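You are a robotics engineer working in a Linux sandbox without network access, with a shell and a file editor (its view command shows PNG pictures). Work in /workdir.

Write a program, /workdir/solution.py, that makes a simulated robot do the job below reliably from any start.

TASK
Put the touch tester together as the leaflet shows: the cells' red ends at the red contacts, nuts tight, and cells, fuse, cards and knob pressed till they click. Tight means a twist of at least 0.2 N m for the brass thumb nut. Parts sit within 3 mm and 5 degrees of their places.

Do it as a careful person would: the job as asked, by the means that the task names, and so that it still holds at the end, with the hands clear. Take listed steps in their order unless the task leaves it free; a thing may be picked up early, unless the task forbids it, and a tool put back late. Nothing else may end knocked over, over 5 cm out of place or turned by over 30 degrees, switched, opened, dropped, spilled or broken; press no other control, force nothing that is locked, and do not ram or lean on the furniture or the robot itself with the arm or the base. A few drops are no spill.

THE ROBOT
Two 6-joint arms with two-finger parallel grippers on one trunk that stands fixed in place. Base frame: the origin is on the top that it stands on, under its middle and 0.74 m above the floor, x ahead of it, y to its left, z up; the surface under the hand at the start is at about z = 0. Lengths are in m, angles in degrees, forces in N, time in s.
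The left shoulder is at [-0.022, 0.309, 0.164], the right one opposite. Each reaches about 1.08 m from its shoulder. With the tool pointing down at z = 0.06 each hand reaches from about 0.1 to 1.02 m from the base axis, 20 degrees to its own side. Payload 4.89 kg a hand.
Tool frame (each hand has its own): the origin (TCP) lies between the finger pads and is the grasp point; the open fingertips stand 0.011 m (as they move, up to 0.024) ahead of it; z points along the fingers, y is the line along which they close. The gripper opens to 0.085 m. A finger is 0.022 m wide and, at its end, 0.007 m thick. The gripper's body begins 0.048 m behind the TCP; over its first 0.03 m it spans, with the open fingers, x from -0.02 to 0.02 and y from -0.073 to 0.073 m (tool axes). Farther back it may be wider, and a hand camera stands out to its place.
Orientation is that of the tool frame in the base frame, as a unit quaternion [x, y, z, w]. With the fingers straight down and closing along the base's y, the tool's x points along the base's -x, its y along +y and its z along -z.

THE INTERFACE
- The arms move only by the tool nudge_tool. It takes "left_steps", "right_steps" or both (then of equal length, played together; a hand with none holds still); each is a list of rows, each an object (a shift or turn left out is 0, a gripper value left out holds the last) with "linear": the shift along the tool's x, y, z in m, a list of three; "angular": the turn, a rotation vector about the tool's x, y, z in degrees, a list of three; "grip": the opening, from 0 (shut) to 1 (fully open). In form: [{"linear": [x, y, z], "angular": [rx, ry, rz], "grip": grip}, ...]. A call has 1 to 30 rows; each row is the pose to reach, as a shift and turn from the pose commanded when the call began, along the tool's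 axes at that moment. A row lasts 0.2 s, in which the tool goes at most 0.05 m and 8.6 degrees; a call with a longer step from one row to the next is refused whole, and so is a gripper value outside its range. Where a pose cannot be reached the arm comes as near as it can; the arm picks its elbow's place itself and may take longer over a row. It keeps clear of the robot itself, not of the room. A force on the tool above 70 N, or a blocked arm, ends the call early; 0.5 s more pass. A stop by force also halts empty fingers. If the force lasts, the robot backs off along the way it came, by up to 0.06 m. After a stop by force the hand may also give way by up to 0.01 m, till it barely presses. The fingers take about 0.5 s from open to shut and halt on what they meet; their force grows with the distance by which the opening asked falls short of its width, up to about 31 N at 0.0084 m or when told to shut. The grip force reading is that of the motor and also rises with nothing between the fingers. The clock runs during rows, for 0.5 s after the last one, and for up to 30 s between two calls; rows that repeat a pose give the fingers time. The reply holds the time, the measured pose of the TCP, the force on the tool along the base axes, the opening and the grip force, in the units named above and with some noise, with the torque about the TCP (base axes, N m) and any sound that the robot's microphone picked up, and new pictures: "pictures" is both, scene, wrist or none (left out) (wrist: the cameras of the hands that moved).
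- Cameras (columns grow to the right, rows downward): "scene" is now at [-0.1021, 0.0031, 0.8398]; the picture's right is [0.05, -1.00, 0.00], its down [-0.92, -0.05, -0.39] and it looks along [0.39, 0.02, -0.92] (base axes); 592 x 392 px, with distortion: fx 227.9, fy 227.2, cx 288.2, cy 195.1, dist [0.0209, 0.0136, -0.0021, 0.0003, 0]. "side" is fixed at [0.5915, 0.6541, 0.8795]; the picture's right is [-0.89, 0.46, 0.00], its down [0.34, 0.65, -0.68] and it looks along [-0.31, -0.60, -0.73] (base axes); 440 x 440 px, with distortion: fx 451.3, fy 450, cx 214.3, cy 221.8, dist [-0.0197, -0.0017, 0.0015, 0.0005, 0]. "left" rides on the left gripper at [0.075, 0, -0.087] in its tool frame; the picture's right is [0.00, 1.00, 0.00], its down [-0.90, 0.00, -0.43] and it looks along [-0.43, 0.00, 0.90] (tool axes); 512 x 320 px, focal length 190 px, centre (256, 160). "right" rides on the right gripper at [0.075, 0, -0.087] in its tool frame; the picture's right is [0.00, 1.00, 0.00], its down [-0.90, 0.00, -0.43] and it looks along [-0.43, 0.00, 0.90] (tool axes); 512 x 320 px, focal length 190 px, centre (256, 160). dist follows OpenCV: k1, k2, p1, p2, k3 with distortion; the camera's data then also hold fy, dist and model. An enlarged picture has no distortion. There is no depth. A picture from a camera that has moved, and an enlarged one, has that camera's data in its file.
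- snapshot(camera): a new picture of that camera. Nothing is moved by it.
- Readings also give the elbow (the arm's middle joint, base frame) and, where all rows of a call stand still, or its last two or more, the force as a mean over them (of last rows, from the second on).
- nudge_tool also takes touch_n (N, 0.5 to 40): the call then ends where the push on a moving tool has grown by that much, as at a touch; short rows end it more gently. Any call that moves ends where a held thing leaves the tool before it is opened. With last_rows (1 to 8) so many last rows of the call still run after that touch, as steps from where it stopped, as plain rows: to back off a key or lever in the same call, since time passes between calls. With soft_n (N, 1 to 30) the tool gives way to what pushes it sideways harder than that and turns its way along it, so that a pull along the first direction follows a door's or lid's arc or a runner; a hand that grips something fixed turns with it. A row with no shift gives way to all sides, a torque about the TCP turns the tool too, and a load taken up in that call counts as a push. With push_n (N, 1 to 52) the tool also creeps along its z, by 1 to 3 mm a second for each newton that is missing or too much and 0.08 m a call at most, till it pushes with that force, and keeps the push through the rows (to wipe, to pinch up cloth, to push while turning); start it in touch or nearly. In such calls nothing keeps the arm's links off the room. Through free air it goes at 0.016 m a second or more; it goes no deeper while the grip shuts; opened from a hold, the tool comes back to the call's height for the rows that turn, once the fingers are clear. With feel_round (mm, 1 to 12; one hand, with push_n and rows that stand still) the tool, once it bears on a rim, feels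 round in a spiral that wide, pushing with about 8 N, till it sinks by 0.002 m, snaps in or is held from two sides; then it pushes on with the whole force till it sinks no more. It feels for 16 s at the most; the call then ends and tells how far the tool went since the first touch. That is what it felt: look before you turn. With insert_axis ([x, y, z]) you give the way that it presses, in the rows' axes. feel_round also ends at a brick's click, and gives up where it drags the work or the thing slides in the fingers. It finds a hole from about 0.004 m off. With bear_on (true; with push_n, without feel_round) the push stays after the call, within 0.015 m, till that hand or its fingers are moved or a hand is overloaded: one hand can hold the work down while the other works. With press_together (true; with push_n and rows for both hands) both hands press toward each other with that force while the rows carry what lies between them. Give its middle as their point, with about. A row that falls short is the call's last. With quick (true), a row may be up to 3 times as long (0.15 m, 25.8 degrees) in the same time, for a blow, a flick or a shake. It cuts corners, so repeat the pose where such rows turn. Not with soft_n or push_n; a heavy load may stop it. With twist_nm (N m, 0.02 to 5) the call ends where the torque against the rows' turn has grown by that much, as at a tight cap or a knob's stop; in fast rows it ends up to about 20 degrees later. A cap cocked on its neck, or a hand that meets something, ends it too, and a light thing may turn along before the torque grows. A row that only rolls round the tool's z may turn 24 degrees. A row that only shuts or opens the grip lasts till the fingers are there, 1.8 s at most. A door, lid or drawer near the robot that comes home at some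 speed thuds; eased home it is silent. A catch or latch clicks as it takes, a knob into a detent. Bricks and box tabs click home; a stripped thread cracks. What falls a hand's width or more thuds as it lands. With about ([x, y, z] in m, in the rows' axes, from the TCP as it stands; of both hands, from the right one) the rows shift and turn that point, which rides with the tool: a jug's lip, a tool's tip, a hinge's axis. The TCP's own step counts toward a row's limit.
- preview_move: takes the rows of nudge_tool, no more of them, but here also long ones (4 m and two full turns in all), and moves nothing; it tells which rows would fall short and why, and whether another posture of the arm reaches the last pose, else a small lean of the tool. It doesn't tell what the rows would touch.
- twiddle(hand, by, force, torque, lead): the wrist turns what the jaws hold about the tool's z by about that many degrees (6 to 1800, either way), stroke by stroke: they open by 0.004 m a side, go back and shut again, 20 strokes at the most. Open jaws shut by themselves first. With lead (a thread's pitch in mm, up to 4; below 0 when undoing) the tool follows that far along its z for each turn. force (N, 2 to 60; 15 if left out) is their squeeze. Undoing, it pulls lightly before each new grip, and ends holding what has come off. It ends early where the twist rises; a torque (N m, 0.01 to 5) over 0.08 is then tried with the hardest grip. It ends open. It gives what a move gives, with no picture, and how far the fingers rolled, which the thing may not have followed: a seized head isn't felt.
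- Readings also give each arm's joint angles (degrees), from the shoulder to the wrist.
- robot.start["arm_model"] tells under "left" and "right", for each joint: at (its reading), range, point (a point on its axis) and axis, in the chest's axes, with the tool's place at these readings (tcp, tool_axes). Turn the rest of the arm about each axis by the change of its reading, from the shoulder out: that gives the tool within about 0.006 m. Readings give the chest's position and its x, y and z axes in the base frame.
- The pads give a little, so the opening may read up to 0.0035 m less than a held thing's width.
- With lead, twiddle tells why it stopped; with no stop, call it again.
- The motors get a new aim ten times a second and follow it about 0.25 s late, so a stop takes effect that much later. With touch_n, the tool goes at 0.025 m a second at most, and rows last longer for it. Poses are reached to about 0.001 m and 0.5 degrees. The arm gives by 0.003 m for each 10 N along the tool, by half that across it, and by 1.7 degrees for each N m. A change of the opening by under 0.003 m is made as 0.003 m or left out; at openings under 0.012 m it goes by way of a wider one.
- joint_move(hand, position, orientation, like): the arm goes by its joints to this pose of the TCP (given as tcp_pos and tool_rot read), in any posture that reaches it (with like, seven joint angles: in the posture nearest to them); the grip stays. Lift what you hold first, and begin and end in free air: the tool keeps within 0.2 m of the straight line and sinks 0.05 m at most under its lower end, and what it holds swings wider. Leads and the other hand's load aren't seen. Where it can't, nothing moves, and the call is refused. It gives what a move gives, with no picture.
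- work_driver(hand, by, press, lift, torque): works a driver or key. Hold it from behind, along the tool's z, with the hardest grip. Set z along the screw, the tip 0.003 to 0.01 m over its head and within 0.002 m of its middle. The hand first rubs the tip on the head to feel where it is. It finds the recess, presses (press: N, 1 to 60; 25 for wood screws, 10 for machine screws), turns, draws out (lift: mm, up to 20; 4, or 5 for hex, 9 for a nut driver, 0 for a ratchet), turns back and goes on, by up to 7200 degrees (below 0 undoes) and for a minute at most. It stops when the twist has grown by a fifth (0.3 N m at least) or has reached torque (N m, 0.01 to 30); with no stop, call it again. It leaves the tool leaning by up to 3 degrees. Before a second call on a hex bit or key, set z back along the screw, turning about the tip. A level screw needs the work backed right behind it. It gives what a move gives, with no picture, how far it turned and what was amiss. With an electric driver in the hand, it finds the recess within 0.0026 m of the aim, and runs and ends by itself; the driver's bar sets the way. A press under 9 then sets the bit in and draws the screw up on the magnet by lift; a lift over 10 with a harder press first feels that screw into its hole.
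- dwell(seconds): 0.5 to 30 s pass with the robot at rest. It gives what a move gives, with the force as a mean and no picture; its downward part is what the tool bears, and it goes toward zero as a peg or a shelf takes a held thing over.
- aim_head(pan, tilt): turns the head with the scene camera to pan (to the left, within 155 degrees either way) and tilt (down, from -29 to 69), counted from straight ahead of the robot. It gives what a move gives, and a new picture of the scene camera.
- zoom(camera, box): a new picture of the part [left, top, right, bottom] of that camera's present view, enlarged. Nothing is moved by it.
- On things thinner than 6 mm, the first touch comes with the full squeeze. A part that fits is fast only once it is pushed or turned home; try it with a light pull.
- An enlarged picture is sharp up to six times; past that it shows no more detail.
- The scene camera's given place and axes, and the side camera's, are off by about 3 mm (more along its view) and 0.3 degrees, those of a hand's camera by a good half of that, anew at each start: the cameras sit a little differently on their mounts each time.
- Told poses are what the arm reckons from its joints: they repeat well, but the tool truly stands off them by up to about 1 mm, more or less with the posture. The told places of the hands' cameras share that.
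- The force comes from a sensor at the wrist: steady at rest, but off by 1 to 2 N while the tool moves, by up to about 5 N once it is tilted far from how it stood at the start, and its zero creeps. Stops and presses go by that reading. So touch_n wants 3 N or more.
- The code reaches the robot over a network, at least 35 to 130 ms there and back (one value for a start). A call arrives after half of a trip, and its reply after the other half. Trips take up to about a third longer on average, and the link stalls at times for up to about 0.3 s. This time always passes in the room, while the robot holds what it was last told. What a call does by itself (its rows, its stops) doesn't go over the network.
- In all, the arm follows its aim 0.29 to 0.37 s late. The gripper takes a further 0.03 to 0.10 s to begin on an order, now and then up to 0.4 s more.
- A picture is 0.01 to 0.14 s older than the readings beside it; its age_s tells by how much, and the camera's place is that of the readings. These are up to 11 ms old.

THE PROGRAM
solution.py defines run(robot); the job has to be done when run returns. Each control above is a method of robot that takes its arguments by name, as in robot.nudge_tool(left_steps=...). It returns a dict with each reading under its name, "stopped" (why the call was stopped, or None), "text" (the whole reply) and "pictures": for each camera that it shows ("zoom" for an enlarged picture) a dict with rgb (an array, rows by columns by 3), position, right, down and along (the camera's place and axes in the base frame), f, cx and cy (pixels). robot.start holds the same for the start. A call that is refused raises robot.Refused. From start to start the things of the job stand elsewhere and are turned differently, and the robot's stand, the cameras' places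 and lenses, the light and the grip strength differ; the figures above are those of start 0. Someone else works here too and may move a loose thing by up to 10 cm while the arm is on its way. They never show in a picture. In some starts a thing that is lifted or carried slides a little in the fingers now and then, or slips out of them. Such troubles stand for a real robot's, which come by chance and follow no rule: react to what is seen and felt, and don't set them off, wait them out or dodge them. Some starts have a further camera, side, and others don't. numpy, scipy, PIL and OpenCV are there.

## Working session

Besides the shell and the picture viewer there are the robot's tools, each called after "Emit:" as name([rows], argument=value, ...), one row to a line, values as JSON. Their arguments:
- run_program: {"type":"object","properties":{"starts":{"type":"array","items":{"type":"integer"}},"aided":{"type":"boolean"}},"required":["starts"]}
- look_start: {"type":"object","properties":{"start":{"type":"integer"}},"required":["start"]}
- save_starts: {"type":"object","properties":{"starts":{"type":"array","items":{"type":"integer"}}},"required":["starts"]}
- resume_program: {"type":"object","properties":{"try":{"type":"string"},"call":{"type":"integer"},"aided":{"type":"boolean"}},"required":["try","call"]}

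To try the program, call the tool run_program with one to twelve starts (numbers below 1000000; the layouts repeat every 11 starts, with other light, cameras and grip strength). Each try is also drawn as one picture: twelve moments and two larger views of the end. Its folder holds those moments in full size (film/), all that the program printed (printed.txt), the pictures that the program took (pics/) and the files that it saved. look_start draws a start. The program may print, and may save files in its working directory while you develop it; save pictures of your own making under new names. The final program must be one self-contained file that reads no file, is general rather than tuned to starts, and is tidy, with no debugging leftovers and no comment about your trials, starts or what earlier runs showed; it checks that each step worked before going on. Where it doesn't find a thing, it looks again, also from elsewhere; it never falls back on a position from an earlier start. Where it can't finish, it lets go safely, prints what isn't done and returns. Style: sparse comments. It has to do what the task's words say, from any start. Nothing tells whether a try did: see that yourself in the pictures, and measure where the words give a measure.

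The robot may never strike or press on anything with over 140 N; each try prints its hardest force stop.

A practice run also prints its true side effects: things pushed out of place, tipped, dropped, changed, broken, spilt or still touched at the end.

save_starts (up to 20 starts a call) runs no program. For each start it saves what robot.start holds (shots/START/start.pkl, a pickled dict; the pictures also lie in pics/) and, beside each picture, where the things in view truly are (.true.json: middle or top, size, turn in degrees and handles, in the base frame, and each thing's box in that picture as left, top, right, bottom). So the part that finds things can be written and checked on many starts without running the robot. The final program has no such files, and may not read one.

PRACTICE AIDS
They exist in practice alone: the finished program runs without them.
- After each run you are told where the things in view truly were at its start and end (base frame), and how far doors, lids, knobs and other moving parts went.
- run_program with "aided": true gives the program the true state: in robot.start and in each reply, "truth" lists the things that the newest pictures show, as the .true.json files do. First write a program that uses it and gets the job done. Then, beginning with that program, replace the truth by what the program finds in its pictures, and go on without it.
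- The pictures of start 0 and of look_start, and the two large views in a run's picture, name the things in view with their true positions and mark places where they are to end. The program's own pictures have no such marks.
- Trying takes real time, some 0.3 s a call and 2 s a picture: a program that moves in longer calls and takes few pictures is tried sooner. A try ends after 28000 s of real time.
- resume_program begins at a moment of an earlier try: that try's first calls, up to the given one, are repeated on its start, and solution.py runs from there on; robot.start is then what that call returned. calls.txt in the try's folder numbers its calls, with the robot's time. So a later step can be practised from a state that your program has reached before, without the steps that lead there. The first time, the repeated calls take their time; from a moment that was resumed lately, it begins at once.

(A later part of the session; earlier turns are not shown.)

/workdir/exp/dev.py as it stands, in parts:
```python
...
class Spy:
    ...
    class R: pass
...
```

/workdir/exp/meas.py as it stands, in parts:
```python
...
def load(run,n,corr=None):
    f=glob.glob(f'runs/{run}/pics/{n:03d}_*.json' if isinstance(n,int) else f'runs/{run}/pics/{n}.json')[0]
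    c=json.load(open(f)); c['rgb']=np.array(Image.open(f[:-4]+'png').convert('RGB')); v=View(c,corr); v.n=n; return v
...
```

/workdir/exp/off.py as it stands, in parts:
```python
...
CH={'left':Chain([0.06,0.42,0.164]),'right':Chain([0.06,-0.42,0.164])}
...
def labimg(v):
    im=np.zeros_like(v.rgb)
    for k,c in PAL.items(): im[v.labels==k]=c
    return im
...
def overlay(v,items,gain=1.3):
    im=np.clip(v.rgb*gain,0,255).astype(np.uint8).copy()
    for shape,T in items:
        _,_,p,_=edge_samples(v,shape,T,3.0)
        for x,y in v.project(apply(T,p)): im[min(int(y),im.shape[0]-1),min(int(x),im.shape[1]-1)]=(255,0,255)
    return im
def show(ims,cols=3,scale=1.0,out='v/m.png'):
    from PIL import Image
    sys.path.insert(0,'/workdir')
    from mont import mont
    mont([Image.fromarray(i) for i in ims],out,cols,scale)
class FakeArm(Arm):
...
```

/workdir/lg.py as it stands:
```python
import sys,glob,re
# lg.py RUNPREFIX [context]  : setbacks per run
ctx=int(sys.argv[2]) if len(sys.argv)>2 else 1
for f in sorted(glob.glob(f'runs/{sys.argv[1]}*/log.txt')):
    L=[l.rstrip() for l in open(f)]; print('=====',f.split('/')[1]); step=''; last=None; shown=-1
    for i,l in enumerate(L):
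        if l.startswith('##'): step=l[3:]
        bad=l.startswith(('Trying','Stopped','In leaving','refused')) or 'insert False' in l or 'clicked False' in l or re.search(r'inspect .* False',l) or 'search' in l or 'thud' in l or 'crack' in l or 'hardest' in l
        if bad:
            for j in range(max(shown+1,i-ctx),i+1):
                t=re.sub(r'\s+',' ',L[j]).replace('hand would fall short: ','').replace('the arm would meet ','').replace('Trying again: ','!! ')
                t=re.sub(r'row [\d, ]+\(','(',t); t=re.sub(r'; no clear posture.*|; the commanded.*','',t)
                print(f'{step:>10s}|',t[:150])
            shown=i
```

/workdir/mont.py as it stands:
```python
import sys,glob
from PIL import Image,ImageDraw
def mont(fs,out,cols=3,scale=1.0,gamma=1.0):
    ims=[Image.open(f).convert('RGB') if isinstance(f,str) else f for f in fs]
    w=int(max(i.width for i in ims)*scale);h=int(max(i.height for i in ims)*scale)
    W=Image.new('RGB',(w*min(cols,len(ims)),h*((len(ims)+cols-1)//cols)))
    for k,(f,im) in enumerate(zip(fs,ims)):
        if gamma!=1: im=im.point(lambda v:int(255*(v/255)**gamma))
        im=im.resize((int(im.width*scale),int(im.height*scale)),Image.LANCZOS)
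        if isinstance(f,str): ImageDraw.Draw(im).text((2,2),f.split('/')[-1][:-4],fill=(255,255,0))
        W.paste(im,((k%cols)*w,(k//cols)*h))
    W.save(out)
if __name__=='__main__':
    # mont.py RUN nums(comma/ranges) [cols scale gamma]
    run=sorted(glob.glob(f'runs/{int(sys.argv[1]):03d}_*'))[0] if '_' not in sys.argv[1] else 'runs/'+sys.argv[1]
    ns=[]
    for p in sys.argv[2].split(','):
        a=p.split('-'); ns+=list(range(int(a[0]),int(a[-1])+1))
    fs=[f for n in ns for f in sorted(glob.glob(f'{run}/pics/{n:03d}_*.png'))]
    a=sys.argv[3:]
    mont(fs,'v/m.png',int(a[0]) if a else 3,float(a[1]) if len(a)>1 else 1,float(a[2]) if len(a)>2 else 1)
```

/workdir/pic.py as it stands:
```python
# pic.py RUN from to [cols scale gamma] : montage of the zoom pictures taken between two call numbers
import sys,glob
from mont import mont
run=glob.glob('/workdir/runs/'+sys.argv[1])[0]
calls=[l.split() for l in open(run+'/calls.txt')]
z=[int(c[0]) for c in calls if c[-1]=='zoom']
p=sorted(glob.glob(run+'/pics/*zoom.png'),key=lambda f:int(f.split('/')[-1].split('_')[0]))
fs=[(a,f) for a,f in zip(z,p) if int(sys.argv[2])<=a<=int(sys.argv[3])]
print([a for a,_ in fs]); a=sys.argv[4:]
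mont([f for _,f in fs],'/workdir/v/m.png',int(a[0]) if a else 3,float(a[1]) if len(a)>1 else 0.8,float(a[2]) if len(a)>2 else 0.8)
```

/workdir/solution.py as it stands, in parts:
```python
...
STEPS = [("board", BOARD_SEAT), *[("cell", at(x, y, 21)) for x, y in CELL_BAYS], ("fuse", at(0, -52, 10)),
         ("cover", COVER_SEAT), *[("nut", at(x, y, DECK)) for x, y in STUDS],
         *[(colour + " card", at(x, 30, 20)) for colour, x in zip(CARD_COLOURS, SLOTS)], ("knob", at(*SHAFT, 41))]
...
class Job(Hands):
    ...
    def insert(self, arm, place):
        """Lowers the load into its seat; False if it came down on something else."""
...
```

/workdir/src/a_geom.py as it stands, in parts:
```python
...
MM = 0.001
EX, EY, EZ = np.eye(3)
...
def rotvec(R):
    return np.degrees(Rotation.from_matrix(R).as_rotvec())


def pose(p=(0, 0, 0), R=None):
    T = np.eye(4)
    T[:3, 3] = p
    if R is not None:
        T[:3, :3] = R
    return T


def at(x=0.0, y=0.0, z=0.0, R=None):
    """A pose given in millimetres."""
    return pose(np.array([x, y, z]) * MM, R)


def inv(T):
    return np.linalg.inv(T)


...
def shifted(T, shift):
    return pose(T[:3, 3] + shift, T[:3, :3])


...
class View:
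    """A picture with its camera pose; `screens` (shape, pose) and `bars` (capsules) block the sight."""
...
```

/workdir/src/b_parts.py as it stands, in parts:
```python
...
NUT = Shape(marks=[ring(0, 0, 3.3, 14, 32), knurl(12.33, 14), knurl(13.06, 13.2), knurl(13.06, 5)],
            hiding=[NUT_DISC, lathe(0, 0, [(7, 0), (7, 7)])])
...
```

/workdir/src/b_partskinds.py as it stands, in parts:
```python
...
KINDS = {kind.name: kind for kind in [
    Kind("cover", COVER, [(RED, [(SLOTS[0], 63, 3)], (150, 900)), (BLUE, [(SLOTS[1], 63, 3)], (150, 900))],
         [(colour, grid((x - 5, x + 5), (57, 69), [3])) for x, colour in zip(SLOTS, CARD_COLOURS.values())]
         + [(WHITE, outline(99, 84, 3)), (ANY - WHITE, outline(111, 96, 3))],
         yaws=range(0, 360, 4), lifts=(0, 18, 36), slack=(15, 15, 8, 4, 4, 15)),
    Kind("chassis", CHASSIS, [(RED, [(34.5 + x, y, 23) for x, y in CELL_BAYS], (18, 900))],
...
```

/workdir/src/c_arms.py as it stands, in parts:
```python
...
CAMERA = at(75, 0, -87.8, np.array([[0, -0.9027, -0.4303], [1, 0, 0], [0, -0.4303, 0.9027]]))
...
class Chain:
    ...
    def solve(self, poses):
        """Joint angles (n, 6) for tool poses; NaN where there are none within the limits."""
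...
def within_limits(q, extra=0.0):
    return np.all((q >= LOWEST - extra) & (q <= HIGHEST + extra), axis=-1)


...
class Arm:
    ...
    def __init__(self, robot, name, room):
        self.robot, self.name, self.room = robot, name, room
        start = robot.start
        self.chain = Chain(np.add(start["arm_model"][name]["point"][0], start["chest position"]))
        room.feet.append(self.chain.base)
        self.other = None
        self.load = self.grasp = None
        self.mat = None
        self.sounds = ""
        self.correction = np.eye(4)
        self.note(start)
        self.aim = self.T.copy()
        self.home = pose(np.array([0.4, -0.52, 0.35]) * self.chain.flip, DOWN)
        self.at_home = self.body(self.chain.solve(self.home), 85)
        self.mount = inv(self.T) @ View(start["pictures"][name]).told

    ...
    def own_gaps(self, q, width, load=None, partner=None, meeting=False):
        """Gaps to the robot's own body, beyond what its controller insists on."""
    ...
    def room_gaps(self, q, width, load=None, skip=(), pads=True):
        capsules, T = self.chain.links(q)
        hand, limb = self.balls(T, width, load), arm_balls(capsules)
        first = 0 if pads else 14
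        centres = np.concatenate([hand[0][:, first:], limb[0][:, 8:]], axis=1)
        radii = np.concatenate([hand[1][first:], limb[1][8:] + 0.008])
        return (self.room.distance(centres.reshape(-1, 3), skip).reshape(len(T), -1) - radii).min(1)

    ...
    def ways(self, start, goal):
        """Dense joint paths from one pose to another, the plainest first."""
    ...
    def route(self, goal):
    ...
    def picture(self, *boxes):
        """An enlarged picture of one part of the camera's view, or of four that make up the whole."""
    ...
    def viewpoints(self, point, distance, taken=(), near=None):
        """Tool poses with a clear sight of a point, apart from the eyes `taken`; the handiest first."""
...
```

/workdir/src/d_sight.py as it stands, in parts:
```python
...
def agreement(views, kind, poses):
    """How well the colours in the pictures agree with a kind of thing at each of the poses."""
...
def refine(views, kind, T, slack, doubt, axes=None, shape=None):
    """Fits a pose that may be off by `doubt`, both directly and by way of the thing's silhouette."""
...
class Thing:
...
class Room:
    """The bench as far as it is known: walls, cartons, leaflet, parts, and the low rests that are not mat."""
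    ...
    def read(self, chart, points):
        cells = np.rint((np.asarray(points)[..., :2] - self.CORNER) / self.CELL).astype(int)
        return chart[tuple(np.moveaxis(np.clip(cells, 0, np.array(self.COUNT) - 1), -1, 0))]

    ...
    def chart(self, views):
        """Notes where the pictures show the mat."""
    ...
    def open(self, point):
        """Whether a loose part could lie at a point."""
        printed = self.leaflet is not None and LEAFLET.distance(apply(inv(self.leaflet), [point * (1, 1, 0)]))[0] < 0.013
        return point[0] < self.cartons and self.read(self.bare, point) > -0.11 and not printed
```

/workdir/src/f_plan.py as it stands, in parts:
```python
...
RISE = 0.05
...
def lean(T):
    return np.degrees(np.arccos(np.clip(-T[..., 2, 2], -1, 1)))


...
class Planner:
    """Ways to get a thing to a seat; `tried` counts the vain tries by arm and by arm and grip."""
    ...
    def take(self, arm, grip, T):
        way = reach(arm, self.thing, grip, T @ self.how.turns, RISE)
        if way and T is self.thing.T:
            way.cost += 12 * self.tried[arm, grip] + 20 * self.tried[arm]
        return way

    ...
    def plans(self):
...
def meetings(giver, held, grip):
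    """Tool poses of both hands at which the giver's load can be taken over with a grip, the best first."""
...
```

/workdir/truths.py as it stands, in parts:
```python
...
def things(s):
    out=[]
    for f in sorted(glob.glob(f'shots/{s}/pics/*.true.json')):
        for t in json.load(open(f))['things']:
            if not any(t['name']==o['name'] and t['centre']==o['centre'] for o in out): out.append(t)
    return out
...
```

```bash
cd /workdir; python lg.py 030 1 | cut -c1-170 | awk '!s[$0]++'
```

```text
===== 030_start0
    3 fuse|  [211] inspect fuse right True [ 157.9 -266.1 19.9] [-176.6 35. 0. ] err [-0.1 -0.1 -0.1]
    3 fuse| !! the fingers met something beside the fuse.
    3 fuse|  [227] inspect fuse right True [ 157.8 -265.9 19.9] [-176.6 34.8 0. ] err [-0.2 0.1 -0.1]
    3 fuse|  [243] inspect fuse right True [ 158. -265.7 19.9] [-176.6 34.8 0. ] err [ 0. 0.3 -0.1]
    3 fuse|  [259] inspect fuse right True [ 157.9 -266. 19.9] [-176.6 34.9 0. ] err [-0.1 0. -0.1]
    3 fuse|  [275] inspect fuse right True [ 158. -266. 19.9] [ 34.6 176.7 -0. ] err [-0. -0. -0.1]
    3 fuse|  [291] inspect fuse right True [ 158.1 -266.1 19.9] [-176.6 34.9 0. ] err [ 0.1 -0.1 -0.1]
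    3 fuse|  [307] inspect fuse right True [ 158.3 -266. 19.9] [176.6 -34.9 -0. ] err [ 0.3 -0. -0.1]
    3 fuse|  [323] inspect fuse right True [ 157.9 -265.9 19.9] [-176.6 34.8 0. ] err [-0.1 0.1 -0.1]
    3 fuse|  [339] inspect fuse right True [ 158. -265.9 19.9] [176.7 -34.6 0. ] err [ 0. 0.1 -0.1]
    3 fuse|  [355] inspect fuse right True [ 157.9 -266. 19.9] [-176.6 34.8 0. ] err [-0.1 -0. -0.1]
    3 fuse|  [371] inspect fuse right True [ 157.9 -266. 19.9] [ -34.9 -176.6 -0. ] err [-0.1 0. -0.1]
    3 fuse|  [387] inspect fuse right True [ 158.1 -266. 19.9] [176.7 -34.5 0. ] err [ 0.1 -0. -0.1]
    3 fuse|  (touch ['', '[ 0.3 -0.4 7.6] F [-0.6 -1.5 0.4]'] w [85.3, 26.9] )
    3 fuse| Stopped: the fuse could not be fitted. Not fitted: fuse, cover, nut, nut, red card, blue card, yellow card, white card, knob.
===== 030_start1
   0 board|  [106] inspect board left True [ 42.1 -214.8 11.2] [ 1.3 -9.1 -1.7] err [-0.7 -0.2 0.9]
   0 board| !! there is no way to the board.
   0 board|  [125] inspect board left True [ 41.6 -213.9 12.1] [ 1.8 -7.9 -2.6] err [-0.9 0.6 1.8]
    3 fuse|  [258] took right w19/18.9 lean 0 c4
    3 fuse| !! the hands cannot meet.
    3 fuse|  [268] laid down at [ 325. -143.]
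    3 fuse| !! the fuse would not go into its seat.
===== 030_start10
   0 board|  [106] nudge_tool | stopped in (right hand): the held thing left the tool
   0 board| !! the right arm was stopped on its way: stopped in (right hand): the held thing left the tool
   0 board|  (touch ['', '[-0.2 -0.5 -0.1] F [-0.4 -0.9 0.7]'] w [85.2, 0.0] )
   0 board|  [120] search board [ 380.1 -442.5 3.4] [ 1.3 -1.8 -123.6]
    3 fuse| ## 3 fuse
    3 fuse|  [264] inspect fuse left False [514.7 400.3 16.3] [90. -4.7 14.7] err [129.8 696.5 13.3]
    3 fuse|  [276] search fuse [516.3 426.7 26.3] [-1.00e-01 1.71e+02 0.00e+00]
    3 fuse|  [279] inspect fuse left False [516.3 426.7 26.3] [-1.00e-01 1.71e+02 0.00e+00] err [131.9 732.7 13.5]
    3 fuse|  [281] inspect fuse right False [516.3 426.7 26.3] [-1.00e-01 1.71e+02 0.00e+00] err [131.9 732.7 13.5]
    3 fuse|  [294] search fuse [524.4 211.3 19.9] [-58.4 170.3 0. ]
    3 fuse|  [294] inspect fuse left False [524.4 211.3 19.9] [-58.4 170.3 0. ] err [138.4 517.3 6.9]
    3 fuse|  [296] inspect fuse right False [524.4 211.3 19.9] [-58.4 170.3 0. ] err [138.4 517.3 6.9]
    3 fuse|  [302] search fuse [518.9 145.6 19.9] [180. -4.2 0. ]
    3 fuse|  [302] inspect fuse left False [518.9 145.6 19.9] [180. -4.2 0. ] err [132.9 451.6 6.9]
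    3 fuse|  [304] inspect fuse right False [518.9 145.6 19.9] [180. -4.2 0. ] err [132.9 451.6 6.9]
    3 fuse|  [316] search fuse [509.6 156. 32.7] [177.6 1.3 22.9]
    3 fuse|  [324] inspect fuse left False [509.6 156. 32.7] [177.6 1.3 22.9] err [126.1 461.9 20.1]
    3 fuse|  [330] inspect fuse right True [517.5 127.7 6. ] [ -8.9 109.7 136.3] err [131.3 443.4 5.1]
    3 fuse| !! the fuse cannot be gripped where it lies.
    3 fuse|  (touch ['', '[ 0. 0.8 -0.9] F [-0.7 -0.9 1.1]'] w [85.2, 0.0] )
    3 fuse|  [335] inspect fuse left False [517.5 127.7 6. ] [ -8.9 109.7 136.3] err [131.3 443.4 5.1]
    3 fuse|  [335] inspect fuse right False [517.5 127.7 6. ] [ -8.9 109.7 136.3] err [131.3 443.4 5.1]
    3 fuse|  [400] search fuse [ 392.6 -311.6 3.4] [-79.1 18.8 132.1]
     6 nut|  [637] twiddle | fingers rolled: 900.0 / strokes: 6
     6 nut| !! the nut does not sit in its seat.
     6 nut|  (touch ['[-0.2 -0. 13.4] F [-1.5 -1.3 0.6]', '[-0.4 0.2 -0.2] F [-0.6 -0.4 0.8]'] w [40.0, 38.0] )
     6 nut|  [654] search nut [ 274.5 -247.5 15. ] [-0. -0. 7.1]
     6 nut|  [660] inspect nut right False [ 274.5 -247.5 15. ] [-0. -0. 7.1] err [ 5.5 0.5 -25. ]
     6 nut|  [673] search nut [ 275.5 -258.6 16.8] [-0. -0. 2.8]
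     6 nut|  [679] inspect nut right False [ 275.5 -258.6 16.8] [-0. -0. 2.8] err [ 6.5 -10.6 -23.2]
     6 nut|  [687] inspect nut left False [ 275.5 -258.6 16.8] [-0. -0. 2.8] err [ 6.5 -10.6 -23.2]
     6 nut|  [756] search nut [ 267.9 -258.9 18.8] [-0. -0. -8.5]
     6 nut|  [763] inspect nut right False [ 267.9 -258.9 18.8] [-0. -0. -8.5] err [ -1.1 -10.9 -21.2]
     6 nut|  [771] inspect nut left False [ 267.9 -258.9 18.8] [-0. -0. -8.5] err [ -1.1 -10.9 -21.2]
     6 nut|  [917] search nut [ 270.1 -261.3 16.7] [ 0. 0. -9.1]
     6 nut|  [923] inspect nut right False [ 270.1 -261.3 16.7] [ 0. 0. -9.1] err [ 1.1 -13.3 -23.3]
     6 nut|  [931] inspect nut left False [ 270.1 -261.3 16.7] [ 0. 0. -9.1] err [ 1.1 -13.3 -23.3]
     6 nut|  [999] search nut [ 270.8 -266.2 14.7] [ -0. -0. -10.]
     6 nut|  [1005] inspect nut right False [ 270.8 -266.2 14.7] [ -0. -0. -10.] err [ 1.8 -18.2 -25.3]
     6 nut|  [1013] inspect nut left False [ 270.8 -266.2 14.7] [ -0. -0. -10.] err [ 1.8 -18.2 -25.3]
     6 nut| !! the nut cannot be made out.
     6 nut|  (touch ['[-0.2 -0. 13.4] F [-1.5 -1.3 0.6]', '[-0.4 0.2 -0.2] F [-0.6 -0.4 0.8]'] w [40.0, 34.8] )
     6 nut|  [1146] search nut [ 269.7 -260.2 18.6] [-0. 0. -6.5]
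     6 nut|  [1152] inspect nut right False [ 269.7 -260.2 18.6] [-0. 0. -6.5] err [ 0.7 -12.2 -21.4]
     6 nut|  [1160] inspect nut left False [ 269.7 -260.2 18.6] [-0. 0. -6.5] err [ 0.7 -12.2 -21.4]
     6 nut| Stopped: the nut cannot be found. Not fitted: nut, red card, blue card, yellow card, white card, knob.
===== 030_start4
   0 board|  [94] inspect board right True [ 69.6 -133.1 11.1] [ 10.6 -0.8 -145.9] err [-0.9 0.4 0.8]
   0 board| !! the board is no longer where it was.
   0 board|  (touch ['', ''] w [85.3, 52.0] )
   0 board|  [106] inspect board right False [ 69.6 -133.1 11.1] [ 10.6 -0.8 -145.9] err [60.1 -5.6 7.8]
   0 board|  [118] search board [ 5.4 -126.7 3.2] [ 2.7 -0.7 -144.2]
7 red card|  [484] nudge_tool | stopped in (right hand): the held thing left the tool
7 red card| !! the red card slipped out of the fingers.
7 red card|  (touch ['[-0.2 -0. 0.5] F [-0.2 0.9 -0.1]', '[-0. 0.1 -0.1] F [ 0.3 0.4 -0.1]'] w [37.7, 0.0] )
7 red card|  [498] search red card [ 300.7 -244.8 4.8] [-0.3 1. 86.4]
===== 030_start5
   0 board|  [130] nudge_tool | stopped in (right hand): the held thing left the tool
   0 board|  (touch ['', '[0.1 0. 0.2] F [ 1.2 -0.1 1.3]'] w [85.3, 0.0] )
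   0 board|  [144] search board [359.6 -90.1 0. ] [ -0. 0. -91.1]
   0 board|  [150] inspect board right True [359.6 -90.1 0. ] [ -0. 0. -90.8] err [-0.4 -0.1 -0.1]
     6 nut| ## 6 nut
     6 nut|  [450] inspect nut left False [319.6 312.9 0. ] [0. 0. 4.4] err [-0.4 -0.1 0. ]
===== 030_start6
===== 030_start7
===== 030_start8
     5 nut| preview: left (row 5: the robot's body; short by 0.044 m and 9.0 degrees; another posture of
     5 nut|  [322] inspect nut right False [ 8.2 275.1 0. ] [-0. 0. 5.3] err [-1.8 -0.9 0. ]
     5 nut| !! the nut is no longer where it was.
     5 nut|  [331] inspect nut left True [ 8.3 275.1 0. ] [-0. -0. 5.3] err [-1.7 -0.9 0. ]
     5 nut|  [334] inspect nut right False [ 8.3 275.1 0. ] [-0. -0. 5.3] err [-1.7 -0.9 0. ]
     5 nut|  [343] inspect nut left True [ 8.4 275.3 0. ] [-0. -0. 5.4] err [-1.6 -0.7 0. ]
     5 nut|  [345] inspect nut right False [ 8.4 275.3 0. ] [-0. -0. 5.4] err [-1.6 -0.7 0. ]
     5 nut|  [353] inspect nut left True [ 8.3 275.4 0. ] [-0. -0. 5.4] err [-1.7 -0.6 0. ]
     5 nut|  [355] inspect nut right False [ 8.3 275.4 0. ] [-0. -0. 5.4] err [-1.7 -0.6 0. ]
     5 nut|  [363] inspect nut left True [ 8.3 275.2 0. ] [-0. -0. 5.3] err [-1.7 -0.8 0. ]
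     5 nut|  [365] inspect nut right False [ 8.3 275.2 0. ] [-0. -0. 5.3] err [-1.7 -0.8 0. ]
     5 nut|  [373] inspect nut left True [ 8.4 275.3 0. ] [-0. -0. 5.5] err [-1.6 -0.7 0. ]
     5 nut|  [375] inspect nut right False [ 8.4 275.3 0. ] [-0. -0. 5.5] err [-1.6 -0.7 0. ]
     5 nut|  [383] inspect nut left True [ 8.5 275.4 0. ] [-0. -0. 5.4] err [-1.5 -0.6 0. ]
     5 nut|  [385] inspect nut right False [ 8.5 275.4 0. ] [-0. -0. 5.4] err [-1.5 -0.6 0. ]
     5 nut|  [393] inspect nut left True [ 8.4 275.3 0. ] [-0. -0. 5.1] err [-1.6 -0.7 0. ]
     5 nut|  [396] inspect nut right False [ 8.4 275.3 0. ] [-0. -0. 5.1] err [-1.6 -0.7 0. ]
     5 nut|  [405] inspect nut left True [ 8.2 275.1 0. ] [-0. -0. 5.4] err [-1.8 -0.9 0. ]
     5 nut|  [408] inspect nut right False [ 8.2 275.1 0. ] [-0. -0. 5.4] err [-1.8 -0.9 0. ]
     5 nut|  [417] inspect nut left True [ 8.2 275.1 0. ] [-0. -0. 5.3] err [-1.8 -0.9 0. ]
     5 nut|  [420] inspect nut right False [ 8.2 275.1 0. ] [-0. -0. 5.3] err [-1.8 -0.9 0. ]
     5 nut|  [429] inspect nut left True [ 8.4 275. 0. ] [-0. -0. 5.2] err [-1.6 -1. 0. ]
     5 nut|  [432] inspect nut right False [ 8.4 275. 0. ] [-0. -0. 5.2] err [-1.6 -1. 0. ]
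     5 nut|  [441] inspect nut left True [ 8.5 275.2 0. ] [-0. -0. 5.3] err [-1.5 -0.8 0. ]
     5 nut|  [443] inspect nut right False [ 8.5 275.2 0. ] [-0. -0. 5.3] err [-1.5 -0.8 0. ]
     5 nut|  (touch ['[-0.6 0.2 0.7] F [ 0.6 0.3 -0.9]', '[-0.1 -0.3 0.2] F [0.1 0.1 0.3]'] w [25.2, 27.6] )
     5 nut| Stopped: the nut could not be fitted. Not fitted: nut, nut, red card, blue card, yellow card, white card, knob.
===== 030_start9
   0 board| ## 0 board
   0 board|  [92] inspect board right False [143.1 -99.7 8.1] [ 0.6 -5.6 -10.5] err [-0.7 1.2 -0.1]
   0 board|  [104] search board [ 143.7 -101.6 8.9] [ 0.1 -5.6 -10.1]
   0 board|  [110] inspect board right False [ 143.7 -101.6 8.9] [ 0.1 -5.6 -10.1] err [-0.1 -0.5 0.7]
   0 board|  [129] nudge_tool | stopped in (left hand): the held thing left the tool
   0 board| !! the left arm was stopped on its way: stopped in (left hand): the held thing left the tool
   0 board|  (touch ['[-0.1 0.3 0.2] F [0.1 0.8 0.3]', ''] w [0.0, 85.1] )
   0 board|  [143] search board [213.9 100.5 23.2] [-8.1 5.1 56.6]
   4 cover|  [332] inspect cover left True [247.4 406.8 0. ] [ -0. -0. -96.3] err [0.4 0.8 0. ]
   4 cover| !! the cover is no longer where it was.
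   11 knob| ## 11 knob
   11 knob|  [757] inspect knob left False [323. 587.2 0. ] [-0. 0. 0.8] err [66. 12.2 0. ]
   11 knob|  [769] search knob [257.6 575.3 0. ] [ 0. -0. -1.2]
```

```bash
cd /workdir && python - <<'E'
import pickle,glob
for d in sorted(glob.glob('runs/030_*')):
    st=pickle.load(open(d+'/s1.st','rb')); m,w,c,l=st['room']
    print(d[-7:],round(w,3),round(c,3),None if l is None else l[:2,3].round(3),[a['mat'] for a in st['arms']])
E
python - <<'E'
import sys,glob
sys.path.insert(0,'/workdir')
from mont import mont
def pics(run,a,b):
    run='/workdir/runs/'+run
    calls=[l.split() for l in open(run+'/calls.txt')]
    z=[int(c[0]) for c in calls if c[-1]=='zoom']
    p=sorted(glob.glob(run+'/pics/*zoom.png'),key=lambda f:int(f.split('/')[-1].split('_')[0]))
    return [f for n,f in zip(z,p) if a<=n<=b]
fs=pics('030_start5',444,450)+pics('030_start10',638,641)+pics('030_start9',326,338)+pics('030_start8',316,322)
print(fs); mont(fs,'/workdir/v/m.png',4,0.7,0.9)
E
```

```text
_start0 -0.885 0.522 [ 0.59 -0.03] [array([ 88., 120., 126.], dtype=float32), array([ 76., 102., 104.], dtype=float32)]
_start1 -0.834 0.471 [0.515 0.01 ] [array([ 80., 111., 119.], dtype=float32), array([ 77., 106., 113.], dtype=float32)]
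start10 -0.99 0.525 [ 0.56  -0.155] [array([ 82., 106., 112.], dtype=float32), array([ 80., 104., 110.], dtype=float32)]
_start4 -0.885 0.519 [ 0.595 -0.062] [array([ 96., 122., 117.], dtype=float32), array([ 81., 104., 101.], dtype=float32)]
_start5 -0.984 0.525 [ 0.538 -0.142] [array([ 70.,  93., 102.], dtype=float32), array([ 65.,  89., 100.], dtype=float32)]
_start6 -0.885 0.525 [ 0.595 -0.047] [array([ 77., 104., 110.], dtype=float32), array([ 70., 100., 109.], dtype=float32)]
_start7 -0.69 0.525 [0.538 0.168] [array([62., 85., 92.], dtype=float32), array([58., 78., 83.], dtype=float32)]
_start8 -0.786 0.522 [0.565 0.043] [array([ 84., 108., 113.], dtype=float32), array([69., 93., 99.], dtype=float32)]
_start9 -0.69 0.525 [0.563 0.168] [array([71., 89., 90.], dtype=float32), array([65., 87., 91.], dtype=float32)]
['/workdir/runs/030_start5/pics/496_zoom.png', '/workdir/runs/030_start10/pics/695_zoom.png', '/workdir/runs/030_start9/pics/368_zoom.png', '/workdir/runs/030_start9/pics/371_zoom.png', '/workdir/runs/030_start9/pics/376_zoom.png', '/workdir/runs/030_start8/pics/355_zoom.png']
```

View /workdir/v/m.png

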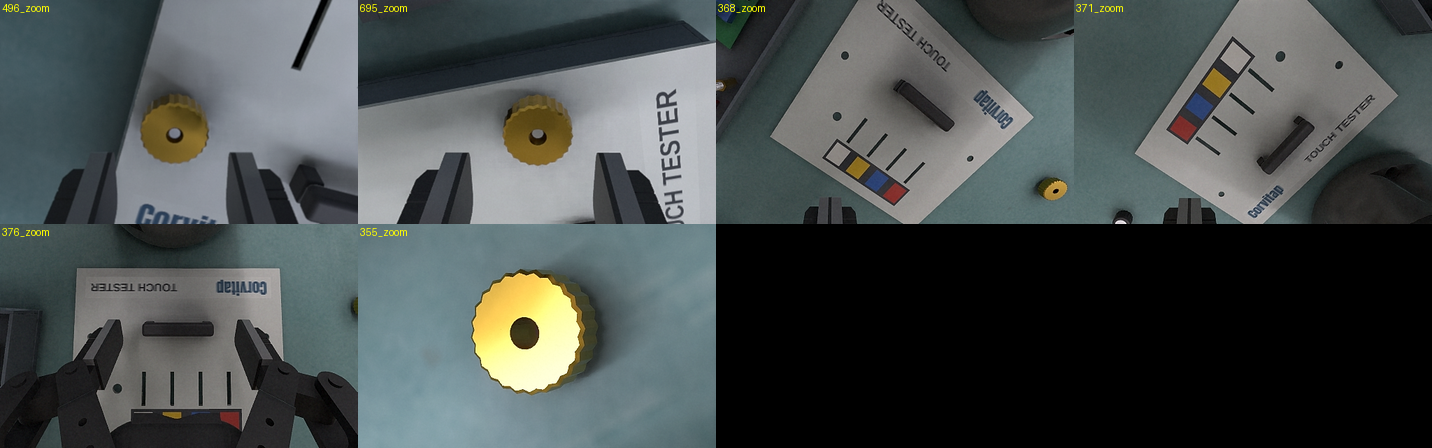

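```bash
cd /workdir && awk '/## 6 nut/,0' runs/030_start5/log.txt | cut -c1-200; sed -n 444,470p runs/030_start5/calls.txt | awk '{printf "%s:%s ", $1,$4}'; echo; grep -n "5 nut" -A12 runs/030_start5/log.txt | cut -c1-150; python pic.py 030_start5 445 475 4 0.7 0.9
```

```text
## 6 nut
 [450] inspect nut left False [319.6 312.9   0. ] [0.  0.  4.4] err [-0.4 -0.1  0. ]
Stopped: the nut cannot be found. Not fitted: nut, red card, blue card, yellow card, white card, knob.
   (touch ['[ 0.1 -0.1 -0.5] F [0.1 0.5 1.1]', '[ 0.   0.1 -0.3] F [ 1.2 -0.1 -1. ]'] w [35.3, 26.0] )
444:nudge_tool 445:nudge_tool 446:nudge_tool 447:twiddle 448:nudge_tool 449:nudge_tool 450:zoom 451:preview_move 452:nudge_tool 453:zoom 454:zoom 455:zoom 456:zoom 457:preview_move 458:nudge_tool 459:nudge_tool 460:zoom 461:zoom 462:zoom 463:zoom 464:preview_move 465:nudge_tool 466:zoom 467:zoom 468:zoom 469:zoom 470:preview_move 
58:## 5 nut
59- [396] inspect nut left True [ 71.1 236.2   0. ] [ 0.  -0.   0.1] err [ 0.1 -0.8  0. ]
60- [405] took left w25.4/24.8 lean 20 c16
61- [408] pin at [-0.1  0.6  0. ] [-0.  0.  0.]
62- [412] gauge 0.72 slide [ 0.3 -0.   1. ] [-0.1  0.6  0.1] err [ 0.1 -0.  -0.4]
63- [416] insert True touch [0.1 0.2 5.6] F [-0.1  0.6  1.6] end [0.1 0.2 5.6] F [-0.1  0.6  1.6] 
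64- [422] observe [0.2 0.4 6.5] [-0.6 -0.8  0.1]
65-  [426] twiddle | fingers rolled: 900.0 / strokes: 6
66- [429] observe [0.1 0.5 3.9] [-0.6 -0.6  1.3]
67-  [433] twiddle | fingers rolled: 900.0 / strokes: 6
68- [436] observe [0.2 0.5 1.5] [-0.4 -1.   1. ]
69-  [440] twiddle | fingers rolled: 419.0 / strokes: 7 / stopped: the twist at the wrist rose to the torque asked for
70- [443] observe [0.3 0.4 0.8] [-0.6 -1.  -2.2]
[450, 453, 454, 455, 456, 460, 461, 462, 463, 466, 467, 468, 469, 474, 475]
```

```bash
cd /workdir && cat >> exp/off.py <<'E'
def stateworld(path):
    st=pickle.load(open('/workdir/runs/'+path,'rb')); room=Room()
    room.mat,room.wall,room.cartons,room.leaflet=st['room']; room.covered=st['covered']; room.chart([])
    for n,T,seat in st['things']:
        t=Thing(KINDS[n],T); t.seat=seat; room.things.append(t)
    arms=[FakeArm(n,room) for n in ('left','right')]; arms[0].other,arms[1].other=arms[::-1]
    for a,d in zip(arms,st['arms']): vars(a).update(d); a.T=a.aim.copy()
    return room,arms
def why(arm,goal,n=8):
    for q in itertools.islice(arm.ways(arm.aim,goal),n):
        if not within_limits(q,1.5).all(): bad=~within_limits(q,1.5); print('limits',np.flatnonzero(bad)[[0,-1]],len(q),q[bad][0].round()); continue
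        if np.abs(np.diff(q,axis=0)).max()>12: print('jump'); continue
        r,o=arm.room_gaps(q,arm.width,arm.load),arm.own_gaps(q,arm.width,arm.load)
        print('room',(r[[0,r.argmin(),-1]]*1000).round(),r.argmin(),'own',(o[[0,o.argmin(),-1]]*1000).round(),o.argmin(),len(q))
E
cat > exp/q3.py <<'E'
exec(open('/workdir/exp/off.py').read())
room,arms=stateworld('030_start5/s6.st'); L,R=arms; L.width=36
print(L.chain.solve(L.aim).round(),L.aim[:3,3].round(3),R.aim[:3,3].round(3))
t=[t for t in room.things if t.kind.name=='nut' and t.seat is None][0]
vs=list(itertools.islice(L.viewpoints(t.middle,0.16),4)); print(len(vs))
for v in vs[:2]: print(L.chain.solve(v).round(), next(L.route(v),None) is not None); why(L,v,10)
E
python exp/q3.py
```

```text
[[ 56.  18. 107. 125.  90. 175.]] [ 0.257 -0.111  0.103] [ 0.4  -0.52  0.35]
4
[[ -2. -32. 155. 123.  90. 148.]] False
limits [ 0 27] 46 [ 56.  18. 107. 125.  90. 175.]
limits [ 0 15] 69 [ 56.  18. 107. 125.  90. 175.]
limits [ 0 26] 51 [ 56.  18. 107. 125.  90. 175.]
limits [ 0 18] 70 [ 56.  18. 107. 125.  90. 175.]
limits [ 0 31] 60 [ 56.  18. 107. 125.  90. 175.]
limits [ 0 24] 79 [ 56.  18. 107. 125.  90. 175.]
limits [ 0 38] 74 [ 56.  18. 107. 125.  90. 175.]
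limits [ 0 31] 93 [ 56.  18. 107. 125.  90. 175.]
limits [ 0 48] 93 [ 56.  18. 107. 125.  90. 175.]
limits [ 0 41] 112 [ 56.  18. 107. 125.  90. 175.]
[[-20. -35. 156. 121.  90. 160.]] False
limits [ 0 43] 53 [ 56.  18. 107. 125.  90. 175.]
limits [ 0 34] 89 [ 56.  18. 107. 125.  90. 175.]
limits [ 0 47] 60 [ 56.  18. 107. 125.  90. 175.]
limits [ 0 59] 89 [ 56.  18. 107. 125.  90. 175.]
limits [ 0 54] 70 [ 56.  18. 107. 125.  90. 175.]
limits [ 0 77] 98 [ 56.  18. 107. 125.  90. 175.]
limits [ 0 61] 83 [ 56.  18. 107. 125.  90. 175.]
limits [ 0 84] 111 [ 56.  18. 107. 125.  90. 175.]
limits [ 0 71] 103 [ 56.  18. 107. 125.  90. 175.]
limits [ 0 94] 131 [ 56.  18. 107. 125.  90. 175.]
```

```bash
cd /workdir && sed -n 70,76p runs/030_start5/log.txt | cut -c1-250; python - <<'E'
exec(open('/workdir/exp/off.py').read())
for f in sorted(glob.glob('/workdir/runs/030_start5/pics/4[6-9]*_zoom.json'))[:9]:
    j=json.load(open(f)); T=pose(j['position'],np.column_stack([j[k] for k in ('right','down','along')]))@inv(CAMERA)
    print(f[-13:],CH['left'].solve(T).round(),T[:3,3].round(3))
E
```

```text
 [443] observe [0.3 0.4 0.8] [-0.6 -1.  -2.2]
  [447] twiddle | fingers rolled: 422.0 / strokes: 8 / stopped: the twist at the wrist rose to the torque asked for
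  [449] nudge_tool | left hand out of reach, approached as far as the arm can: row 8 (row 8: joint 6 at its end (1 is at the shoulder); short by 0.001 m and 9.0 degrees)
 [450] unit moved [1.  0.1 0.3] [0. 0. 0.]
 [450] observe [ 0.   0.3 -0.4] [ 0.3 -0.4 -4.9]
== s6 450
## 6 nut
464_zoom.json [[ 56.  18. 107. 125.  90.  26.]] [ 0.256 -0.115  0.103]
472_zoom.json [[ 56.  18. 107. 125.  90.  26.]] [ 0.257 -0.115  0.102]
480_zoom.json [[ 56.  18. 107. 125.  90.  26.]] [ 0.256 -0.114  0.102]
488_zoom.json [[ 56.  18. 107. 125.  90.  27.]] [ 0.256 -0.113  0.103]
496_zoom.json [[ 56.  18. 107. 125.  90. 175.]] [ 0.257 -0.112  0.103]
499_zoom.json [[ 53.  35.  47.  81.  90. 171.]] [ 0.387 -0.246  0.329]
```

```bash
cd /workdir && awk '/## 3 fuse/,/## 4/' runs/030_start1/log.txt | cut -c1-220; sed -n 255,270p runs/030_start1/calls.txt | awk '{printf "%s:%s ", $1,$4}'; cat > exp/q3.py <<'E'
exec(open('/workdir/exp/off.py').read())
room,arms=stateworld('030_start1/s3.st'); L,R=arms
t=[t for t in room.things if t.kind.name=='fuse'][0]; ch=[t for t in room.things if t.kind.name=='chassis'][0]
for a in arms: a.aim=a.T=a.home.copy()
p=Planner(arms,t,ch.T@STEPS[3][1],collections.Counter()).plans()[0]
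g=p.arm; print(g.name,p.cost,g.chain.solve(p.take.T).round())
g.aim=g.T=shifted(p.take.T,EZ*RISE); g.width=19; g.other.width=14; room.things.remove(t); g.load=(t,inv(p.grip.T))
start=g.aim
for hold,meet in itertools.islice(meetings(g,inv(p.grip.T),p.meeting),8):
    g.aim=g.T=start
    r=next(g.route(hold),None) is not None
    if not r: why(g,hold,4)
    g.aim=g.T=hold
    r2=next(g.other.route(meet@at(z=-55)),None) is not None
    print(hold[:3,3].round(2),lean(hold).round(),lean(meet).round(),r,r2)
    if not r2: why(g.other,meet@at(z=-55),4)
E
python exp/q3.py
```

```text
## 3 fuse
 [249] inspect fuse right True [ 355.5 -239.5    2.3] [ 41.9  82.8 -41.9] err [-0.6  0.5 -0.7]
 [258] took right w19/18.9 lean 0 c4
Trying again: the hands cannot meet.
   (touch ['', '[-0.3  0.2 -0.1] F [0.  1.2 0.3]'] w [13.3, 18.9] )
 [264] gauge 0.75 slide [-0.2  0.1 -0.7] [ 0.  -0.2 -0.1] err [-0.3 -0.3  0.4]
 [268] laid down at [ 325. -143.]
Trying again: the fuse would not go into its seat.
   (touch ['', '[-30.2  98.5   0.1] F [-0.3  0.8 -1.1]'] w [13.3, 32.8] )
 [276] inspect fuse right True [ 325.2 -141.4    2.3] [ 46.6  81.  -46.6] err [-0.8  0.1 -0.7]
 [285] inspect fuse left True [ 324.4 -141.4    2.3] [ 46.7  80.9 -46.7] err [-1.7 -0.  -0.7]
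 [294] took left w19/18.9 lean 0 c0
 [300] gauge 0.65 slide [ 0.5 -0.1 -1.2] [ 0.1 -0.9 -0.2] err [-1.1  1.   0.3]
 [311] passed w5.3
 [319] gauge 0.57 slide [0.2 0.1 1.7] [-0.  0.  0.] err [0.2 0.2 0. ]
 [323] insert True touch [-0.1  0.2  4.2] F [-0.4  1.7 -2.8] end [-0.1  0.2  4.2] F [-0.4  1.7 -2.8] 
  [333] nudge_tool | heard: snap
 [336] pressed right h 0.4 clicked True
== s4 336
## 4 cover
255:nudge_tool 256:nudge_tool 257:nudge_tool 258:nudge_tool 259:nudge_tool 260:dwell 261:dwell 262:preview_move 263:nudge_tool 264:zoom 265:nudge_tool 266:nudge_tool 267:nudge_tool 268:nudge_tool 269:dwell 270:dwell right 37.51667595322455 [[  8.  -1. 146. 145.  90.  64.]]
room [10. -0. 39.] 4 own [105.  52.  52.] 43 46
room [ 10. -29.  39.] 15 own [105.  52.  52.] 53 56
room [10.  8. 39.] 7 own [105.  52.  52.] 47 50
room [ 10. -19.  39.] 20 own [105.  52.  52.] 57 60
[0.34 0.17 0.13] 46.0 45.0 False True
room [10.  0. 34.] 3 own [105.  21.  21.] 44 47
room [ 10. -19.  34.] 16 own [105.  21.  21.] 62 65
room [10.  9. 34.] 7 own [105.  21.  21.] 48 51
room [10. -8. 34.] 19 own [105.  21.  21.] 66 69
[0.27 0.17 0.13] 46.0 45.0 False True
room [10. -3. 45.] 4 own [105.  89. 148.] 22 49
room [ 10. -12.  45.] 11 own [105. 105. 148.] 0 44
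room [10.  7. 45.] 7 own [105.  99. 148.] 29 53
room [10. -3. 45.] 14 own [105. 105. 148.] 0 48
[0.35 0.06 0.13] 49.0 45.0 False True
room [10.  1. 48.] 4 own [105.  59.  59.] 46 49
room [ 10. -14.  48.] 10 own [105.  59.  59.] 42 45
room [10.  9. 48.] 7 own [105.  59.  59.] 50 53
room [10. -3. 48.] 14 own [105.  59.  59.] 50 53
[0.28 0.16 0.13] 49.0 45.0 False True
room [10. -1. 47.] 4 own [105.  96. 106.] 24 45
room [ 10. -20.  47.] 15 own [105. 105. 106.] 0 49
room [10.  7. 47.] 7 own [105.  96. 106.] 28 49
room [ 10. -13.  47.] 19 own [105. 105. 106.] 0 59
[0.34 0.07 0.13] 46.0 45.0 False True
room [10.  5. 42.] 5 own [105.  43.  95.] 31 65
room [10.  1. 42.] 7 own [105.  95.  95.] 80 83
room [10.  9. 42.] 7 own [105.  44.  95.] 36 69
room [10.  7. 42.] 8 own [105.  95.  95.] 84 87
[ 0.24 -0.13  0.13] 46.0 45.0 False True
room [10. -0. 35.] 4 own [105.  37.  37.] 39 42
room [ 10. -34.  35.] 24 own [105.  37.  37.] 64 67
room [10.  8. 35.] 7 own [105.  37.  37.] 43 46
room [ 10. -27.  35.] 26 own [105.  37.  37.] 68 71
[0.33 0.07 0.13] 56.0 45.0 False True
room [10. -1. 35.] 4 own [105.  18.  18.] 44 47
room [ 10. -45.  35.] 24 own [105.  18.  18.] 69 72
room [10.  8. 35.] 7 own [105.  18.  18.] 48 51
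room [ 10. -35.  35.] 29 own [105.  18.  18.] 73 76
[0.33 0.17 0.13] 56.0 45.0 False True
```

```bash
cd /workdir && cat >> exp/off.py <<'E'
def zooms(run):
    run='/workdir/runs/'+run
    calls=[l.split() for l in open(run+'/calls.txt')]
    z=[int(c[0]) for c in calls if c[-1]=='zoom']
    p=sorted(glob.glob(run+'/pics/*zoom.png'),key=lambda f:int(f.split('/')[-1].split('_')[0]))
    return dict(zip(z,p))
def shot(f):
    j=json.load(open(f[:-3]+'json')); j['rgb']=cv2.imread(f)[:,:,::-1].copy(); return j
class Replay:
    def __init__(s,run,calls): z=zooms(run); s.shots=[shot(z[c]) for c in calls]
    def zoom(s,**k): return {'pictures':{'zoom':s.shots.pop(0)}}
def replayed(arm,run,calls,width):
    arm.robot=Replay(run,calls); arm.width=width; arm.T=arm.aim=View(arm.robot.shots[0]).told@inv(arm.mount)
    return arm.picture(*[(0,0,1,1)]*len(calls))
E
awk '/## 6 nut/,0' runs/030_start10/log.txt | head -12 | cut -c1-200
cat > exp/q3.py <<'E'
exec(open('/workdir/exp/off.py').read())
room,arms=stateworld('030_start10/s6.st'); L,R=arms; R.T=R.aim=R.home; L.T=L.aim=L.home
ch=[t for t in room.things if t.kind.name=='chassis'][0]; kind=KINDS['nut']
print([c for c in zooms('030_start10') if 625<c<645])
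ims=[]
for c in (633,640):
  for arm in (R,):
    v=replayed(arm,'030_start10',[c],36); seat=ch.T@STEPS[6][1]
    for z in (0,0.003,0.006):
        T,s=refine([v],kind,shifted(seat,EZ*z),(0.6,0.6,5,2,2,5),1.5*MM); D=inv(seat)@T
        print(c,z,round(s,2),(D[:3,3]*1000).round(1),rotvec(D[:3,:3]).round(1),agreement([v],kind,T[None]).round(2))
    ims+=[overlay(v,[(NUT,T)]),labimg(v)]
show(ims,2)
E
python exp/q3.py
```

```text
## 6 nut
 [595] inspect nut left True [460.6 210.    0. ] [-0.  -0.  -1.6] err [ 0.6 -1.   0. ]
 [604] took left w25.4/24.8 lean 20 c8
 [608] unit moved [ 1.4  1.2 -0.2] [ 0.   0.  -0.1]
 [608] pin at [-0.7  0.4 -0. ] [-0. -0.  0.]
 [612] gauge 0.63 slide [ 1.4 -0.  -1.9] [0.  0.9 0.3] err [2.3 0.9 0.4]
  [617] nudge_tool | the left tool went since the first touch: [0.0011, 0.0029, -0.0064] / stopped in row 4 (left hand): it sank and bears again, or is held from two sides; the commanded pose is now t
 [617] insert True touch [-0.2 -0.  13.4] F [-1.5 -1.3  0.6] end [1.  3.  6.7] F [-2.  -0.5  7.3] 
 [626] observe [-0.4 -2.   6.5] [ 0.3 -0.7 -0.5]
  [630] twiddle | fingers rolled: 900.0 / strokes: 6
 [633] observe [-0.3 -1.8  4.3] [ 0.6 -0.8  2.3]
  [637] twiddle | fingers rolled: 900.0 / strokes: 6
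[626, 633, 640]
633 0 0.78 [-0.1 -0.9  3.5] [ 0.2 -0.4  2.6] [0.97]
633 0.003 0.78 [-0.1 -0.9  3.5] [ 0.2 -0.4  2.6] [0.97]
633 0.006 0.79 [-0.  -0.9  3.6] [ 0.2 -0.4  2.6] [0.97]
640 0 0.78 [ 0.  -1.3  0.9] [ 0.4 -0.3  3.6] [0.98]
640 0.003 0.78 [ 0.1 -1.3  1. ] [ 0.4 -0.4  3.6] [0.98]
640 0.006 0.79 [ 0.1 -1.3  1.1] [ 0.5 -0.4  3.5] [0.98]
```

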